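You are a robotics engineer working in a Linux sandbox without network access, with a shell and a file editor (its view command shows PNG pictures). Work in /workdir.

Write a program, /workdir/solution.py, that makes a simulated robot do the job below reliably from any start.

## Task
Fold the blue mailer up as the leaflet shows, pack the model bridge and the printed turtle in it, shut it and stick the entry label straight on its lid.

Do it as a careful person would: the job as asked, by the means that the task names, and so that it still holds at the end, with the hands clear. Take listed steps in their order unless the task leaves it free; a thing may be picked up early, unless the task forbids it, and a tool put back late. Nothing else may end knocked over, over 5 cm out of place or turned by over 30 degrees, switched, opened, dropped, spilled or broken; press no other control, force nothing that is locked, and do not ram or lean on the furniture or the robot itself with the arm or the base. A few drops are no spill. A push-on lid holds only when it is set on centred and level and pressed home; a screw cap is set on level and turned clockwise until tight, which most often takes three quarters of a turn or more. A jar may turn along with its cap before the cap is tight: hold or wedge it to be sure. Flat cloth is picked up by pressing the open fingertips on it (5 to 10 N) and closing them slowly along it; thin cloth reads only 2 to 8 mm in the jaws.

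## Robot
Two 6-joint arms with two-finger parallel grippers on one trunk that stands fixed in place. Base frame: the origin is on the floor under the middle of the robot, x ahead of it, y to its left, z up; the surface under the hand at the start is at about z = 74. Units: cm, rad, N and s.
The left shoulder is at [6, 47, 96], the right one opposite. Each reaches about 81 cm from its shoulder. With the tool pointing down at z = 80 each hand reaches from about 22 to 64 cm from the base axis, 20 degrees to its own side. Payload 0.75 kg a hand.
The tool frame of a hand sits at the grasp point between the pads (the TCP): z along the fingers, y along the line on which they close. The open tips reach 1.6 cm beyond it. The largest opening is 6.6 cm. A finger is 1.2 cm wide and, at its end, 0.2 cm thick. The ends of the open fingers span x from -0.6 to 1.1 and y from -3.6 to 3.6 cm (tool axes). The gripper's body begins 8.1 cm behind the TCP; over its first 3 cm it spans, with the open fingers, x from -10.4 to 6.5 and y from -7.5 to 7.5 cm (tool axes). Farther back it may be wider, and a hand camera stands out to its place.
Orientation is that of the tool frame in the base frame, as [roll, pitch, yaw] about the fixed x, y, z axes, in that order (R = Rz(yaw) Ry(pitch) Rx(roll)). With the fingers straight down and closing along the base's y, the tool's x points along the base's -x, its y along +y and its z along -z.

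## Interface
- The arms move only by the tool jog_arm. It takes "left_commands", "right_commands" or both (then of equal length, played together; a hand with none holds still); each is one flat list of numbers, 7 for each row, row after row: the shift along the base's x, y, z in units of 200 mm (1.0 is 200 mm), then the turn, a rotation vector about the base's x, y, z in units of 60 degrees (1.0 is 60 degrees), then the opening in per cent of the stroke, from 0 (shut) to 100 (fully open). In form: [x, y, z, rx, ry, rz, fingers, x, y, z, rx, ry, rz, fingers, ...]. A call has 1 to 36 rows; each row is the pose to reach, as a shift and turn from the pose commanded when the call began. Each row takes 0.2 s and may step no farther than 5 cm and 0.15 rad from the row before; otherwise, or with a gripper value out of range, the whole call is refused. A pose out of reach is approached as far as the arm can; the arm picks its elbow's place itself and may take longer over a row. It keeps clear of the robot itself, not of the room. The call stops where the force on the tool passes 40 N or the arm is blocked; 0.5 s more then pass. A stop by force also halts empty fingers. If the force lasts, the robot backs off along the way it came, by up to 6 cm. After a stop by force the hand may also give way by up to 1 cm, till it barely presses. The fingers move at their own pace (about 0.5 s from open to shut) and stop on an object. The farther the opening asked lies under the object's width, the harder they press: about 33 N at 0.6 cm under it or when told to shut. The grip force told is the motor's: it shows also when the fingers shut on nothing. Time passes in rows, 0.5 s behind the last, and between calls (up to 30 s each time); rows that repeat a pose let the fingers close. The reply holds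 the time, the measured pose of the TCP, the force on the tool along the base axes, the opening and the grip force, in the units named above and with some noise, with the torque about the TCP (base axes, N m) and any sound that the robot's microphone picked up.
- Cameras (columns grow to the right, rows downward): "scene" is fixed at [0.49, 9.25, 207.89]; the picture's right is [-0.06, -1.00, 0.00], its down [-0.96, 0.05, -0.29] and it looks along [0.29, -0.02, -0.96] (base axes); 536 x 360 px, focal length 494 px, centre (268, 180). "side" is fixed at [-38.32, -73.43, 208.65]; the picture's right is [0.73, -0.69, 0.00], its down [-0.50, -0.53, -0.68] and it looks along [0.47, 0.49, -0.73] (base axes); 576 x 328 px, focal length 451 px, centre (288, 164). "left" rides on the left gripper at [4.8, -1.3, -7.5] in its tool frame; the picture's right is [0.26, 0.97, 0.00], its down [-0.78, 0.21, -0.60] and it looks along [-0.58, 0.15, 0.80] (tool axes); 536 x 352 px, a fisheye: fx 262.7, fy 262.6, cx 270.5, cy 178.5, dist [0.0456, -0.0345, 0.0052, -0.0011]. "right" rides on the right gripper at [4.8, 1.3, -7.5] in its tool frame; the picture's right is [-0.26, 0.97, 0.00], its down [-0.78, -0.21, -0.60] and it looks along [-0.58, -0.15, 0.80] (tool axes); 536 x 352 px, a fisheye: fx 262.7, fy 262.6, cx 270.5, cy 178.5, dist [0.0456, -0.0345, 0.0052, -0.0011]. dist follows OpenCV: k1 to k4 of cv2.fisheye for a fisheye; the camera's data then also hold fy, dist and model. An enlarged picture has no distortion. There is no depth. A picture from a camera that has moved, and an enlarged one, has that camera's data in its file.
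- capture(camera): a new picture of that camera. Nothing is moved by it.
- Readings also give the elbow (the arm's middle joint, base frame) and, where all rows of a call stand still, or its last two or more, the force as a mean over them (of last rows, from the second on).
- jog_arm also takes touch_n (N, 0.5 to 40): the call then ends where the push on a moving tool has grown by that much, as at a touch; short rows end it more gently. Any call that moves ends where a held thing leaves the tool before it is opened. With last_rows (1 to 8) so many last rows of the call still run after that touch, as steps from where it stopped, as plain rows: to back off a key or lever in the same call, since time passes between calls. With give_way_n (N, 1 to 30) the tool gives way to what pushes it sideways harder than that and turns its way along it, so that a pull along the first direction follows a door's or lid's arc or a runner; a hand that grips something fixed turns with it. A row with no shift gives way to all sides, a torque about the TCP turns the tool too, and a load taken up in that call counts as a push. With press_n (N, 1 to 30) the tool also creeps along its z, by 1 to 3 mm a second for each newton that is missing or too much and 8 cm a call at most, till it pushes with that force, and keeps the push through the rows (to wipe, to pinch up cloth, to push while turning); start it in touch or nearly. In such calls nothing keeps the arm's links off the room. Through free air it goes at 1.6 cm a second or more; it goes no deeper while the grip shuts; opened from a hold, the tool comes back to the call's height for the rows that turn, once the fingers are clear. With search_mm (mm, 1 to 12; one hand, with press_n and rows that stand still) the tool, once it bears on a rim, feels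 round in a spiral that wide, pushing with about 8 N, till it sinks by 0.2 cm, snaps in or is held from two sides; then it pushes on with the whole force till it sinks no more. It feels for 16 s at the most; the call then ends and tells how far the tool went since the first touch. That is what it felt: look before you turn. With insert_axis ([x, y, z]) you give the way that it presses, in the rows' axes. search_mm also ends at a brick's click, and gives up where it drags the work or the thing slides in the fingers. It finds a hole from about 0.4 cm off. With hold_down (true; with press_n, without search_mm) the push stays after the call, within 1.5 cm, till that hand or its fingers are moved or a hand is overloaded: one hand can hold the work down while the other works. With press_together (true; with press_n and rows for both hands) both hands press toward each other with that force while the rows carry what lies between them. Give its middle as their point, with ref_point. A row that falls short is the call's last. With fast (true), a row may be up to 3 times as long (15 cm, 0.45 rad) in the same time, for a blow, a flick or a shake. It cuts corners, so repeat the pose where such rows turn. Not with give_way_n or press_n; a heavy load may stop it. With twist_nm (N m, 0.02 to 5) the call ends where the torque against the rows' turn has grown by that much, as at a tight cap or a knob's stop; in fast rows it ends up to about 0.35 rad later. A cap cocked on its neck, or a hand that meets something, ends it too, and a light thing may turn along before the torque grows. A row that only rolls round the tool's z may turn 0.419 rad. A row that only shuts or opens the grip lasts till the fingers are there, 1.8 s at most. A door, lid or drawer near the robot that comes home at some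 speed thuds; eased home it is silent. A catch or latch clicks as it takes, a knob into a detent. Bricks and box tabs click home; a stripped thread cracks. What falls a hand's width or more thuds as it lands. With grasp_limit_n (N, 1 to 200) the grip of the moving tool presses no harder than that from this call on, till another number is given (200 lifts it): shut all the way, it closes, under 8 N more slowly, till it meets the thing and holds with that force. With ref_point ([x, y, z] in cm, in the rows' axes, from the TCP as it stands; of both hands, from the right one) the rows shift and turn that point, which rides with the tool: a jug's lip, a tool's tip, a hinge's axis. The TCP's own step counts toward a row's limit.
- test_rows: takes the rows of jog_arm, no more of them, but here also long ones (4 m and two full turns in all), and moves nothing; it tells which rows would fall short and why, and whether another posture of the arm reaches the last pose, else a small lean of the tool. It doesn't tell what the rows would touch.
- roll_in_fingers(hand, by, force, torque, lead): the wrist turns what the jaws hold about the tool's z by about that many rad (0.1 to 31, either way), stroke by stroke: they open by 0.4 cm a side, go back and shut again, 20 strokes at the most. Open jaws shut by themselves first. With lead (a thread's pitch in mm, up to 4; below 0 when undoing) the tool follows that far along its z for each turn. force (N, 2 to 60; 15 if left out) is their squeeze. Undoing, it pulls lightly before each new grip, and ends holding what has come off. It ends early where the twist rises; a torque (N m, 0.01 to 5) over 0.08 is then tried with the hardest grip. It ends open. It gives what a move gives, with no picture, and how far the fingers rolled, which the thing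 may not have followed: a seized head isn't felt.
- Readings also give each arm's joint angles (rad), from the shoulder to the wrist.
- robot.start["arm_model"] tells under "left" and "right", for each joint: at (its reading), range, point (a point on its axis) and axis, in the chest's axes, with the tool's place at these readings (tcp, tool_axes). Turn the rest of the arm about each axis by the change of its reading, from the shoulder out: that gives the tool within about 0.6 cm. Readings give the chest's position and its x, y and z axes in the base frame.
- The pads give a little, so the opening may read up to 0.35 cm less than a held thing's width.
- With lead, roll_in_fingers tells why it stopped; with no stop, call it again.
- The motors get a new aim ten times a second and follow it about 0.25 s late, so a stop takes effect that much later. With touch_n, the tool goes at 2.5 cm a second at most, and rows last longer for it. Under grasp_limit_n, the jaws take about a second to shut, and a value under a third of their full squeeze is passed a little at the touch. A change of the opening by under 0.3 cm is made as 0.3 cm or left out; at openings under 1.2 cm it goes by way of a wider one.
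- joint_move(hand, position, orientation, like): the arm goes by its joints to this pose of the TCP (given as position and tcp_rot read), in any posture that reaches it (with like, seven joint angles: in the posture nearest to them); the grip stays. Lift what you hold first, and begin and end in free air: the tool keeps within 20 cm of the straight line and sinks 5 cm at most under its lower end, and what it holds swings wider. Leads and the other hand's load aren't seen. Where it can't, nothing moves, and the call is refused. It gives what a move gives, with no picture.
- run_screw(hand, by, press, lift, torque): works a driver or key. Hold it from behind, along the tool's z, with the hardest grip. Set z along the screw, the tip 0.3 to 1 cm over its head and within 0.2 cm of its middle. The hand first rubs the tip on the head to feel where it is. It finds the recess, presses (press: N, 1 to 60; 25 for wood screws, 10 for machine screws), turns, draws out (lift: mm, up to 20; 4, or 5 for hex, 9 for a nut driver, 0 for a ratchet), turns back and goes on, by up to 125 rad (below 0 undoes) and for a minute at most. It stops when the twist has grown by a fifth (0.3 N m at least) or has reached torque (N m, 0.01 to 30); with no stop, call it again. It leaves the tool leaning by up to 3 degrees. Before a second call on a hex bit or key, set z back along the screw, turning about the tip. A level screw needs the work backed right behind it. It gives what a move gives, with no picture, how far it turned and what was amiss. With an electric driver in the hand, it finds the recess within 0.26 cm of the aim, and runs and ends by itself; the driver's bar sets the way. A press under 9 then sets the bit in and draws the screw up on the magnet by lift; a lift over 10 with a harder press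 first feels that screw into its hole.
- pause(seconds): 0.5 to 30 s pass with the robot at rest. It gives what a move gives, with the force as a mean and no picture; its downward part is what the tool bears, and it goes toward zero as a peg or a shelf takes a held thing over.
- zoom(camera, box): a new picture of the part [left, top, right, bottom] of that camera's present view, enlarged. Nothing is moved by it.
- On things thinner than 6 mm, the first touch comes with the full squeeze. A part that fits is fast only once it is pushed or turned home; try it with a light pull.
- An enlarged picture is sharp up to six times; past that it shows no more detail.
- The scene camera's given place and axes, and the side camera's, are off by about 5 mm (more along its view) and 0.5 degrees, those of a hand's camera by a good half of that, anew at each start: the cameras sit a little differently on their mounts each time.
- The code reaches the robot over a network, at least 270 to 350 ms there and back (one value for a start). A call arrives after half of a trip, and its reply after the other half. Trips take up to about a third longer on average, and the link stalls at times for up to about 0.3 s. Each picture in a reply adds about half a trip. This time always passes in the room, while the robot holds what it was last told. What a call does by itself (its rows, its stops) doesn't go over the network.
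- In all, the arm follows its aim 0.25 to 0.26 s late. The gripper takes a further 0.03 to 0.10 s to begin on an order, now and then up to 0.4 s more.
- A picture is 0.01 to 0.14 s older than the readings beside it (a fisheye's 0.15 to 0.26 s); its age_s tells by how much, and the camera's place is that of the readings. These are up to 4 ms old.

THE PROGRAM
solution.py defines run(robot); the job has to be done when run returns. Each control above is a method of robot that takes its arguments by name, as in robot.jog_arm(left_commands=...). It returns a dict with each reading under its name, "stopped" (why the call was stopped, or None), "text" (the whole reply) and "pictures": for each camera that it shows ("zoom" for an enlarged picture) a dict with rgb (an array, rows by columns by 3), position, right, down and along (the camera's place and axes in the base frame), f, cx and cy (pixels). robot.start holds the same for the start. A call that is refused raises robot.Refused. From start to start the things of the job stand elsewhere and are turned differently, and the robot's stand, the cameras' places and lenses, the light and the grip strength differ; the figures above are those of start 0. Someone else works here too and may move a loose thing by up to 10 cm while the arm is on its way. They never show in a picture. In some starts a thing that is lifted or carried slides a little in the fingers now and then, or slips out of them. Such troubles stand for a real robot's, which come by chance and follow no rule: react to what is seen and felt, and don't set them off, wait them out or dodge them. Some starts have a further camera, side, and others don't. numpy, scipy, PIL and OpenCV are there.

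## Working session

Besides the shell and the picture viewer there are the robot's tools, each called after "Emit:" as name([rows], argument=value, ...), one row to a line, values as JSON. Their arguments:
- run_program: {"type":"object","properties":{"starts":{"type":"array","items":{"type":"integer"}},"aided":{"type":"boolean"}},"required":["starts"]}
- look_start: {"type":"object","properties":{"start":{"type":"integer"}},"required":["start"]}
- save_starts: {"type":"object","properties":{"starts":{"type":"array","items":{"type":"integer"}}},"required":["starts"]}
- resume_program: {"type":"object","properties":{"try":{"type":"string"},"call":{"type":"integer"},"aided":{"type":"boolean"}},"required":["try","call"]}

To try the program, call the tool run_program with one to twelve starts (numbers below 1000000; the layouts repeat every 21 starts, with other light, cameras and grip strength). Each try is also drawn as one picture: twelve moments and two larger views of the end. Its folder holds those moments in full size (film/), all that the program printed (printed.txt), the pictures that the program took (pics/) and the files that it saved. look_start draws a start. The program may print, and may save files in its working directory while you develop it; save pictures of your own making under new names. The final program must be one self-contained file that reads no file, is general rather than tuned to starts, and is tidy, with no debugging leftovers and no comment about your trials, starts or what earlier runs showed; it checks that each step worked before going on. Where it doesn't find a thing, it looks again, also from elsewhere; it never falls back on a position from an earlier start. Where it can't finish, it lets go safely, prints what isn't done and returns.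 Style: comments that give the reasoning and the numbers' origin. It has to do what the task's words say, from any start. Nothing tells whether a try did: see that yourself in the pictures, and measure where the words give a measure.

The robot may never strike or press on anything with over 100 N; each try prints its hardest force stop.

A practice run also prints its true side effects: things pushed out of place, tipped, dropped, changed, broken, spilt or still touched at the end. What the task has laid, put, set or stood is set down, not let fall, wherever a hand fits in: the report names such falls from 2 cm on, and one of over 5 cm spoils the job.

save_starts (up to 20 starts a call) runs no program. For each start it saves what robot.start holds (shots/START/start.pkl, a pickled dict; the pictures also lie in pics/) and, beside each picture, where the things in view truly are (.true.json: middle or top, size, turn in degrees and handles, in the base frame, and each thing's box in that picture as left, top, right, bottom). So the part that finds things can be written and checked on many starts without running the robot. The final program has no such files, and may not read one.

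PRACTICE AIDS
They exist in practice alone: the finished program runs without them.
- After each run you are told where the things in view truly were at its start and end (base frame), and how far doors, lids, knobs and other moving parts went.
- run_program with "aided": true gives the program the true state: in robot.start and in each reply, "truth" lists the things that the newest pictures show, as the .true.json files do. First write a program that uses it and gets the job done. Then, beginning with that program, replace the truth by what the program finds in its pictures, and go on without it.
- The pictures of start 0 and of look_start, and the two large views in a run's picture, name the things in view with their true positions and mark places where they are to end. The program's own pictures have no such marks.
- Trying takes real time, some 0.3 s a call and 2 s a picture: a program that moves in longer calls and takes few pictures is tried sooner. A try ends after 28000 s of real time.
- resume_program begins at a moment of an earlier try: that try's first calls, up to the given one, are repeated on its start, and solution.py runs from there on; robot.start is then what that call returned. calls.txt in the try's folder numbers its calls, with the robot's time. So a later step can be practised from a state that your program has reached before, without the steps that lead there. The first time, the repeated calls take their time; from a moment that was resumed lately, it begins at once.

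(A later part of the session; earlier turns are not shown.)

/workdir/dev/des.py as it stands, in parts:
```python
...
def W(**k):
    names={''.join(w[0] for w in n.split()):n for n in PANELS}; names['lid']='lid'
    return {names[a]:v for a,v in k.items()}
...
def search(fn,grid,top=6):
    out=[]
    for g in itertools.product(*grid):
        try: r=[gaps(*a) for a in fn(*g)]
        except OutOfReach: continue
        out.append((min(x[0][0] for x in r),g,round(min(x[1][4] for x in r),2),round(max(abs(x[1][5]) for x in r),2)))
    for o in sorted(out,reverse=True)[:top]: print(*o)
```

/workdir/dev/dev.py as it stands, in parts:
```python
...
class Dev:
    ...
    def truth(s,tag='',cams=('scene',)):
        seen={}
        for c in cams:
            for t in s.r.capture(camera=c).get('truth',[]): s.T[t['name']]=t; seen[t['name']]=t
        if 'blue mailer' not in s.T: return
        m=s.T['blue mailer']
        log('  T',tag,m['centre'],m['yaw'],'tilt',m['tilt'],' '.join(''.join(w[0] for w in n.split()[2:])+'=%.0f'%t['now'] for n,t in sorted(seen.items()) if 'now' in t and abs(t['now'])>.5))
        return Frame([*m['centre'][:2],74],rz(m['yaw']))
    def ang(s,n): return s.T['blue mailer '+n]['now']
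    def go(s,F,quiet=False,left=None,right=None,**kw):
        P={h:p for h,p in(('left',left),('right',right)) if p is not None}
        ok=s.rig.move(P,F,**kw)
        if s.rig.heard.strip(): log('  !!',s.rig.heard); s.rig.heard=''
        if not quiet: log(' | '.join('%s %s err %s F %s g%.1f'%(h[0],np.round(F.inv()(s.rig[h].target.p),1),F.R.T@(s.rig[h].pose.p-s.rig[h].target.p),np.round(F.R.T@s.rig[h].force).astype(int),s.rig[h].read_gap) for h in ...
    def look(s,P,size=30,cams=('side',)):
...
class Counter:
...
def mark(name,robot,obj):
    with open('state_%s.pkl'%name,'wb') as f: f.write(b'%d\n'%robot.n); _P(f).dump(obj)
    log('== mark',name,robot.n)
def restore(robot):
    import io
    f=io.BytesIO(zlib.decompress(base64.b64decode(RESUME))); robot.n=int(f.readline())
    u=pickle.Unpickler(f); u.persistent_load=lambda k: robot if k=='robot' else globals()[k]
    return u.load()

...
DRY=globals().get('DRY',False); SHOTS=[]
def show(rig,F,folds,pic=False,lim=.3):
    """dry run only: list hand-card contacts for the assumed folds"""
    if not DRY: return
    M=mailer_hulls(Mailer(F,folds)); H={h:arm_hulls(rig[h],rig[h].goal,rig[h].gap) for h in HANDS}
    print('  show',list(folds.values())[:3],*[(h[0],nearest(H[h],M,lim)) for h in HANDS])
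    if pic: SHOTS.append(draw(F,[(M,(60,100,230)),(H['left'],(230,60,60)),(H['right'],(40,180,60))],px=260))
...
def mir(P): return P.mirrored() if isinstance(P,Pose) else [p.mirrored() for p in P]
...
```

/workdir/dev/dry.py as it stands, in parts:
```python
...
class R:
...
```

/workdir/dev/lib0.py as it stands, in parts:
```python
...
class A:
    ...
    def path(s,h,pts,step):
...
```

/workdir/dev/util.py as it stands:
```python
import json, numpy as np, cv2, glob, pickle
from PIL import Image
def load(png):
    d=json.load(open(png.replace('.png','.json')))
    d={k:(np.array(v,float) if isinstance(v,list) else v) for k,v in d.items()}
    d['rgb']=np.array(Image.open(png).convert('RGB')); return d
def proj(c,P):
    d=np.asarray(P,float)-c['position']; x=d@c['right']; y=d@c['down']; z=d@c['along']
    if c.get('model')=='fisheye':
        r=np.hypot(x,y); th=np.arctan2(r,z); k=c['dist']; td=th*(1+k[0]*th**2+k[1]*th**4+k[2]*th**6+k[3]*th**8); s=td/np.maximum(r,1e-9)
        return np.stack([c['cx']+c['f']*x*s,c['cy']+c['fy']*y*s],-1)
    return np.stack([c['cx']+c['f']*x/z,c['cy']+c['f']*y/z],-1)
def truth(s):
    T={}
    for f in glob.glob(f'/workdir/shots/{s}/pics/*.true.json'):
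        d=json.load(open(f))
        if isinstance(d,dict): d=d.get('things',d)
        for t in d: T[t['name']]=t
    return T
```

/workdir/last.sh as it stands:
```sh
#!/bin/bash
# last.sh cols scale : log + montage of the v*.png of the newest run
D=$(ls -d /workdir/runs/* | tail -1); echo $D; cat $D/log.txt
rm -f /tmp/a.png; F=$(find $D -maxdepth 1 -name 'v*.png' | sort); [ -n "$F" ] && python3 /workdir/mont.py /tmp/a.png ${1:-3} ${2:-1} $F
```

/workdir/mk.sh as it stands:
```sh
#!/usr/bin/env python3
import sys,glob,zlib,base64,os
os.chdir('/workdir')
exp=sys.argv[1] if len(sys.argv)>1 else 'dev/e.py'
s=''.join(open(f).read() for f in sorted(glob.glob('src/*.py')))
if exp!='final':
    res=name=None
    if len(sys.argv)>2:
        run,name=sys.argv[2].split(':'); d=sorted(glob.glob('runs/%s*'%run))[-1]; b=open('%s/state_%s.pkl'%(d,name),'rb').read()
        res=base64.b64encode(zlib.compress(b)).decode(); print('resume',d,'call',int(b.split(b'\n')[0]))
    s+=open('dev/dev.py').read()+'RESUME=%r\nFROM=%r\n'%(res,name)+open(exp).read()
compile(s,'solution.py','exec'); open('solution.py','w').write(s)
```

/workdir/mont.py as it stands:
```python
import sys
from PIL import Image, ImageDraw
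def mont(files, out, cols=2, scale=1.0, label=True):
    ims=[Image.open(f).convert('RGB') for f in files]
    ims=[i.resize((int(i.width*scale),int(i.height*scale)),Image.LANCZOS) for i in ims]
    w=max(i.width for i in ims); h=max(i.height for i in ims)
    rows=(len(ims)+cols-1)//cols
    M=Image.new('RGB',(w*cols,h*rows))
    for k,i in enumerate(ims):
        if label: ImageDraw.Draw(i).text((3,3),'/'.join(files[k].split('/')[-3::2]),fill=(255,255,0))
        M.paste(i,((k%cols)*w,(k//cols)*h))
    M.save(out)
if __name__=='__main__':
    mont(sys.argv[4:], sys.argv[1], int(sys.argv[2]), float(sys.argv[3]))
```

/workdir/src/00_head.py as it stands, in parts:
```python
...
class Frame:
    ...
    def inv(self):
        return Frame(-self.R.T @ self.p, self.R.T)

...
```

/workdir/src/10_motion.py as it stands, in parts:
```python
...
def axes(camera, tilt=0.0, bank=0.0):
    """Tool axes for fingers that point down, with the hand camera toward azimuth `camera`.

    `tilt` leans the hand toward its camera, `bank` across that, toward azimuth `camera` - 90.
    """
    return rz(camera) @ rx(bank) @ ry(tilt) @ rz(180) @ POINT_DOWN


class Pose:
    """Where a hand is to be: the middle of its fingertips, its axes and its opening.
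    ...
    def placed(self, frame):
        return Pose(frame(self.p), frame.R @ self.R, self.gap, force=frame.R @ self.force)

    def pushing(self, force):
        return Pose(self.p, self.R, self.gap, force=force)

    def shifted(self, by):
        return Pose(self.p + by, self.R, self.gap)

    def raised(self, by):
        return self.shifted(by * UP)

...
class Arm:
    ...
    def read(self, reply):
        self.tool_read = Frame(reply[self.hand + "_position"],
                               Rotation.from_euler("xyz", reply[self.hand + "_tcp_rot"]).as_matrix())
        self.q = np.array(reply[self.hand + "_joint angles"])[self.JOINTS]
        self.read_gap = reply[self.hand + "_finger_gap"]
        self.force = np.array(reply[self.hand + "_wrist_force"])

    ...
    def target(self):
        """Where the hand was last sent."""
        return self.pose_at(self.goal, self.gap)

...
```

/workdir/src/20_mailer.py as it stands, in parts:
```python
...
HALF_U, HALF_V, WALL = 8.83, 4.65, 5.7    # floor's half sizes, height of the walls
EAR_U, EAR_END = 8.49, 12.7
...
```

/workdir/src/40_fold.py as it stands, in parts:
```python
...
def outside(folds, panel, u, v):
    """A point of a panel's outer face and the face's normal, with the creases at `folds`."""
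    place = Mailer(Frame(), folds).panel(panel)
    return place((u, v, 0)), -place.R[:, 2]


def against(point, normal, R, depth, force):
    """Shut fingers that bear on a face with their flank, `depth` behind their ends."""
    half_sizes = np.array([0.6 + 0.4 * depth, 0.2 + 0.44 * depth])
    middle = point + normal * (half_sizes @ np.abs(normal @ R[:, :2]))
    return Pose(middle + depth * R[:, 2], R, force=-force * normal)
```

```bash
cd /workdir && ./last.sh 3 1
```

```text
/workdir/runs/038_start12
  T  [41.5, 0.4, 74.2] -90.0 tilt 1 bw=25 fw=16 lfe=1 low=2 l=4 rlw=24
l [ 1.  -1.3  0.5] err [ 0.08 -0.09  0.04] F [-1 -2 24] g0.0
  T  [41.5, 0.5, 74.1] -90.0 tilt 0 bw=27 fw=16 lfe=1 low=1 l=3 rlw=25 row=1
r [ 8.8  6.5 10.8] err [-0.13 -0.08  0.17] F [-2  5  3] g0.2
  Z  [41.5, 0.5, 74.1] -90.0 0 bw=79 fw=16 lfe=1 low=1 l=4 rlw=5 row=1
r [8.7 9.6 9. ] err [-0.07  0.12  0.74] F [2 7 0] g0.5
  Z  [41.5, 0.5, 74.1] -90.0 0 bw=68 fw=16 lfe=1 low=1 l=-15 rlw=22 row=1
r [ 8.6 10.8  5.4] err [-0.12 -0.18  0.12] F [6 1 5] g0.2
  Z  [41.5, 0.5, 74.1] -90.0 0 bw=84 fw=16 lfe=1 low=1 l=-93 rlw=33 row=1
r [8.8 2.2 9.9] err [-0.13 -0.85 -0.65] F [0 0 8] g0.2
  Z  [41.5, 0.5, 74.1] -90.0 0 bw=137 fw=16 lfe=1 l=-55 rbe=-4 rlw=3
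r [8.8 0.1 8.1] err [-0.06 -0.19  0.45] F [-2 11 16] g0.2
  Z  [41.5, 0.5, 74.1] -90.0 0 bw=147 fw=16 lbe=-28 l=-57 rbe=-28 rlw=3
r [8.7 8.5 9.7] err [-0.14 -0.06  0.05] F [ 0  0 -4] g0.2
  Z  [41.5, 0.5, 74.1] -90.0 0 bw=86 fw=16 lfe=1 l=-41 rbe=-18 rlw=19
r [8.8 8.8 9.4] err [ 0.01  0.06 -0.08] F [ 3 -7  4] g6.0
r [15.   8.8  9.4] err [-0.06  0.07  0.05] F [-2  8 -6] g6.0
  Z released [41.5, 0.5, 74.1] -90.0 0 bw=78 fw=16 lfe=1 l=-40 rbe=-18 rlw=9
  T  [41.5, 0.5, 74.1] -90.0 tilt 0 bw=78 fw=16 lfe=1 l=-40 rbe=-18 rlw=9
== mark back 89
```

```bash
cd /workdir && cp dev/e.py dev/e_back2.py
cat > /tmp/s.py <<'E'
import sys; sys.path.insert(0,'/workdir/dev')
from des import *
def push(a,u=5):
    P,n=outside(W(fw=a),'front wall',u,-9.15); return Pose(P,axes(0,np.interp(a,[40,90],[14,24]),np.interp(a,[60,130],[30,15])),3.5,-V)
for u in (1,3,5):
  print(u); search(lambda v,c,t,b:[(Pose((u,v,.5),axes(c,t,b),0),W(fw=a,bw=78,lid=-40),('floor',),push(a)) for a in(120,150)],[(2.2,2.7),(45,70,90),(-8,0,8),(5,15,25)],3)
E
time python3 /tmp/s.py
```

```text
1
(-0.1, 'fing+1', 'front wall') (2.7, 90, -8, 15) 0.77 2.32
(-0.1, 'cam', 'lid') (2.7, 90, 0, 15) 0.96 2.43
(-0.1, 'cam', 'lid') (2.2, 90, 0, 15) 0.94 2.43
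3
(-0.1, 'fing+1', 'front wall') (2.7, 90, -8, 15) 0.72 2.36
(-0.1, 'fing+1', 'front wall') (2.7, 70, 0, 15) 0.81 2.05
(-0.1, 'cam', 'right lid wing') (2.2, 90, 0, 15) 0.89 2.47
5
(0.2, 'cam', 'right lid wing') (2.7, 90, 0, 5) 1.08 2.36
(0.1, 'fing+1', 'front wall') (2.7, 90, -8, 5) 0.91 2.25
(0.1, 'fing+1', 'front wall') (2.2, 90, 0, 5) 1.07 2.35
real	0m10.834s
user	0m10.879s
sys	0m0.068s
```

```bash
cd /workdir && cat > dev/e.py <<'E'
def run(robot):
    robot=Counter(robot); rig=restore(robot); d=Dev(rig); F=d.truth()
    at=lambda h: rig[h].target.placed(F.inv())
    S=W(fw=16,bw=78,lid=-40,rbe=-18,lbe=-18)
    def push(a,f=8,r=4.5):
        P,n=outside(W(fw=a),'front wall',5,-4.65-r); return Pose(P,axes(0,np.interp(a,[40,90],[14,24]),np.interp(a,[60,130],[30,15])),3.5,-V,-f*n)
    Hd=Pose((4,2.9,.5),axes(90,-4,10))
    d.go(F,left=[at('left').raised(4),mir(push(10,0,7.5).raised(2))],right=at('right').raised(6),step=2,swing=True,quiet=True)
    d.go(F,left=mir(push(10,0,7.5)),right=[Hd.shifted((8,-2,12)),Hd.raised(8)],step=2,swing=True,free=True,rest=1)
    d.go(F,left=mir(push(3,0,6.5)),right=[Hd,Hd.pushing((0,0,-28))],step=.8)
    d.go(F,left=mir([push(8,0,4.8)]+[push(a,min(a/4,8)) for a in range(20,91,10)]),step=.6); d.truth()
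    if not DRY and d.ang('front wall')<60: return
    d.go(F,left=mir([push(a,np.interp(a,[135,150],[8,16])) for a in range(100,151,10)]),step=.6); d.truth()
    d.go(F,left=mir([push(a,0) for a in range(140,60,-15)]+[push(65,0).raised(4)]),quiet=True); F=d.truth('released'); S.update(W(fw=86,rfe=-23,lfe=-23))
    mark('walls',robot,rig)
    He=Pose((6.5,0,.7),axes(0,35),4.4)
    d.go(F,left=mir(He.raised(7)),right=[Hd.raised(8),Pose((13,-3,9),axes(0,28))],step=2,swing=True,free=True,rest=1)
    d.go(F,left=mir([He,He.pushing((0,0,-25))]),step=.8); d.truth()
    def ear(end,e,f=4):
        name='front' if end<0 else 'back'; R=axes(0,np.interp(e,[0,90],[34,24]))
        P,n=outside({name+' wall':84,f'right {name} ear':e},f'right {name} ear',EAR_U+3.0,end*8.0)
        P=P+U*np.clip(2*n[0],0,1)+V*end*.65*np.clip(3*n[1]*end,0,1)+R[:,2]
        return Pose(P,R,max(0,5.4-end*P[1]) if e>40 else 0,-end*V,-f*n)
    for end in(-1,1):
        k='rfe' if end<0 else 'rbe'
        s=ear(end,-45,0).shifted((1,0,0)); d.go(F,right=[s.shifted((4,0,7)),s.shifted((3,0,0)),s],step=1.5,quiet=True); show(rig,F,S)
        for es in ((-20,0,20,40),(60,75,90),(110,125,140,150,158)):
            d.go(F,right=[ear(end,e) for e in es],step=.6); d.truth(); show(rig,F,{**S,**W(**{k:es[-1]})})
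        d.go(F,right=[ear(end,e,0) for e in (140,115,90,70)]+[ear(end,70,0).shifted((2,0,6))],quiet=True); F=d.truth('released'); S.update(W(**{k:90}))
    d.look(F((6,0,2)),24,('side','right'))
    mark('ears',robot,rig)
E
./mk.sh dev/e.py 038:back && python3 dev/dry.py 12 41.5 .6 -89 | sed "s/(0.., 'fing.1', 'floor'),* *//g"
```

```text
resume runs/038_start12 call 89
line 542 d.go(F,left=mir(push(10,0,7.5)),right=[Hd.shifted( | rail/platform 0.9@2/35
line 543 d.go(F,left=mir(push(3,0,6.5)),right=[Hd,Hd.pushin | rail/platform 1.0@0/16
line 550 d.go(F,left=mir(He.raised(7)),right=[Hd.raised(8), | dummy/rail 1.2@10/28
  show [86, 78, -40] ('l', [(0.1, 'fing-1', 'front wall'), (0.2, 'fing-1', 'left front ear')]) ('r', [(0.1, 'fing-1', 'right front ear')])
  show [86, 78, -40] ('l', [(0.1, 'fing-1', 'front wall'), (0.2, 'fing-1', 'left front ear')]) ('r', [(-0.0, 'fing-1', 'right front ear')])
  show [86, 78, -40] ('l', [(0.1, 'fing-1', 'front wall'), (0.2, 'fing-1', 'left front ear')]) ('r', [(0.0, 'fing-1', 'right front ear'), (0.2, 'fing+1', 'front wall')])
  show [86, 78, -40] ('l', [(0.1, 'fing-1', 'front wall'), (0.2, 'fing-1', 'left front ear')]) ('r', [(-0.1, 'fing-1', 'right front ear'), (0.2, 'fing+1', 'front wall'), (0.2, 'fing+1', 'right front ear')])
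  show [86, 78, -40] ('l', [(0.1, 'fing-1', 'front wall'), (0.2, 'fing-1', 'left front ear')]) ('r', [(-0.8, 'fing-1', 'right lid wing'), (-0.5, 'carr-1', 'right lid wing'), (-0.1, 'fing+1', 'right lid wing'), (-0.0, 'fing+1', 'right back ear')])
  show [86, 78, -40] ('l', [(0.1, 'fing-1', 'front wall'), (0.2, 'fing-1', 'left front ear')]) ('r', [(-0.3, 'fing+1', 'right back ear'), (0.1, 'fing-1', 'right back ear')])
  show [86, 78, -40] ('l', [(0.1, 'fing-1', 'front wall'), (0.2, 'fing-1', 'left front ear')]) ('r', [(-0.5, 'fing-1', 'right lid wing'), (0.0, 'fing+1', 'right back ear'), (0.0, 'fing-1', 'right back ear'), (0.2, 'fing-1', 'back wall'), (0.3, 'carr-1', 'right lid wing')])
  show [86, 78, -40] ('l', [(0.1, 'fing-1', 'front wall'), (0.2, 'fing-1', 'left front ear')]) ('r', [(-1.0, 'fing-1', 'right lid wing'), (-0.9, 'fing-1', 'lid'), (-0.6, 'fing-1', 'back wall'), (-0.5, 'fing-1', 'right back ear'), (-0.2, 'carr-1', 'right lid wing'), (0.1, 'fing+1', 'right back ear'), (0.1, 'rail', 'right lid wing')])
dry ok 68 s
```

```bash
cd /workdir && python3 - <<'E'
s=open('dev/e.py').read()
a=s.index("    def ear("); b=s.index("    for end in")
s=s[:a]+'''    def ear(end,e,f=4):
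        name='front' if end<0 else 'back'; R=axes(0,np.interp(e,[0,120],[34,24] if end<0 else [46,18]),np.interp(e,[60,140],[0,10+10*end]))
        P,n=outside({name+' wall':84 if end<0 else np.interp(e,[60,140],[84,68]),f'right {name} ear':e},f'right {name} ear',EAR_U+3.0,end*7.8)
        if end>0: return against(P,n,R,1.,f)
        P=P+U*np.clip(2*n[0],0,1)+V*end*.65*np.clip(3*n[1]*end,0,1)+R[:,2]
        return Pose(P,R,max(0,5.4-end*P[1]) if e>40 else 0,-end*V,-f*n)
'''+s[b:]
open('dev/e.py','w').write(s)
E
./mk.sh dev/e.py 038:back && python3 dev/dry.py 12 41.5 .6 -89 | sed "s/('l', .*('r'//" | tail -6
```

```text
resume runs/038_start12 call 89
  show [86, 78, -40] , [(-0.4, 'fing+1', 'right back ear'), (0.1, 'fing-1', 'right back ear')])
  show [86, 78, -40] , [(-0.1, 'fing+1', 'right back ear'), (-0.1, 'fing-1', 'right back ear')])
line 562 d.go(F,right=[ear(end,e) for e in es],step=.6); d. | dummy/dummy 0.5@8/9
  show [86, 78, -40] , [(-0.5, 'fing-1', 'right back ear'), (-0.2, 'fing+1', 'right back ear')])
line 563 d.go(F,right=[ear(end,e,0) for e in (140,115,90,70 | dummy/dummy 0.5@0/16
dry ok 68 s
```

```bash
cd /workdir && ls dev src && cat mk.sh last.sh
```

```text
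# NOTES (dev only)
Leaflet: 1 flat; 2 front+back wall up; 3 four ears in; 4 outer side walls up; 5 inner walls rolled over, tabs in floor slots;
6 lid's 2 side flaps + front tuck flap folded; 7 lid shut, all three flaps INSIDE; 8 label on lid (drawn right of centre, 7 cm side front-back).
mont.py out cols scale files... -> montage.  shots/0..19 saved starts.
Mailer yaw (truth) -90 = lid away from robot. starts with odd yaw: 1(15) 3(-142) 4(81) 5(102) 11(46) 14(-172) 17(-65)
dev:
calfit.py
calfit2.py
clear.py
des.py
dev.py
dry.py
e.py
e_back.py
e_back2.py
e_overfold.py
e_side.py
kin.py
lib0.py
play.py
stiff.py
util.py

src:
00_head.py
10_motion.py
20_mailer.py
40_fold.py
#!/usr/bin/env python3
import sys,glob,zlib,base64,os
os.chdir('/workdir')
exp=sys.argv[1] if len(sys.argv)>1 else 'dev/e.py'
s=''.join(open(f).read() for f in sorted(glob.glob('src/*.py')))
if exp!='final':
    res=name=None
    if len(sys.argv)>2:
        run,name=sys.argv[2].split(':'); d=sorted(glob.glob('runs/%s*'%run))[-1]; b=open('%s/state_%s.pkl'%(d,name),'rb').read()
        res=base64.b64encode(zlib.compress(b)).decode(); print('resume',d,'call',int(b.split(b'\n')[0]))
    s+=open('dev/dev.py').read()+'RESUME=%r\nFROM=%r\n'%(res,name)+open(exp).read()
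compile(s,'solution.py','exec'); open('solution.py','w').write(s)
#!/bin/bash
# last.sh cols scale : log + montage of the v*.png of the newest run
D=$(ls -d /workdir/runs/* | tail -1); echo $D; cat $D/log.txt
rm -f /tmp/a.png; F=$(find $D -maxdepth 1 -name 'v*.png' | sort); [ -n "$F" ] && python3 /workdir/mont.py /tmp/a.png ${1:-3} ${2:-1} $F
```

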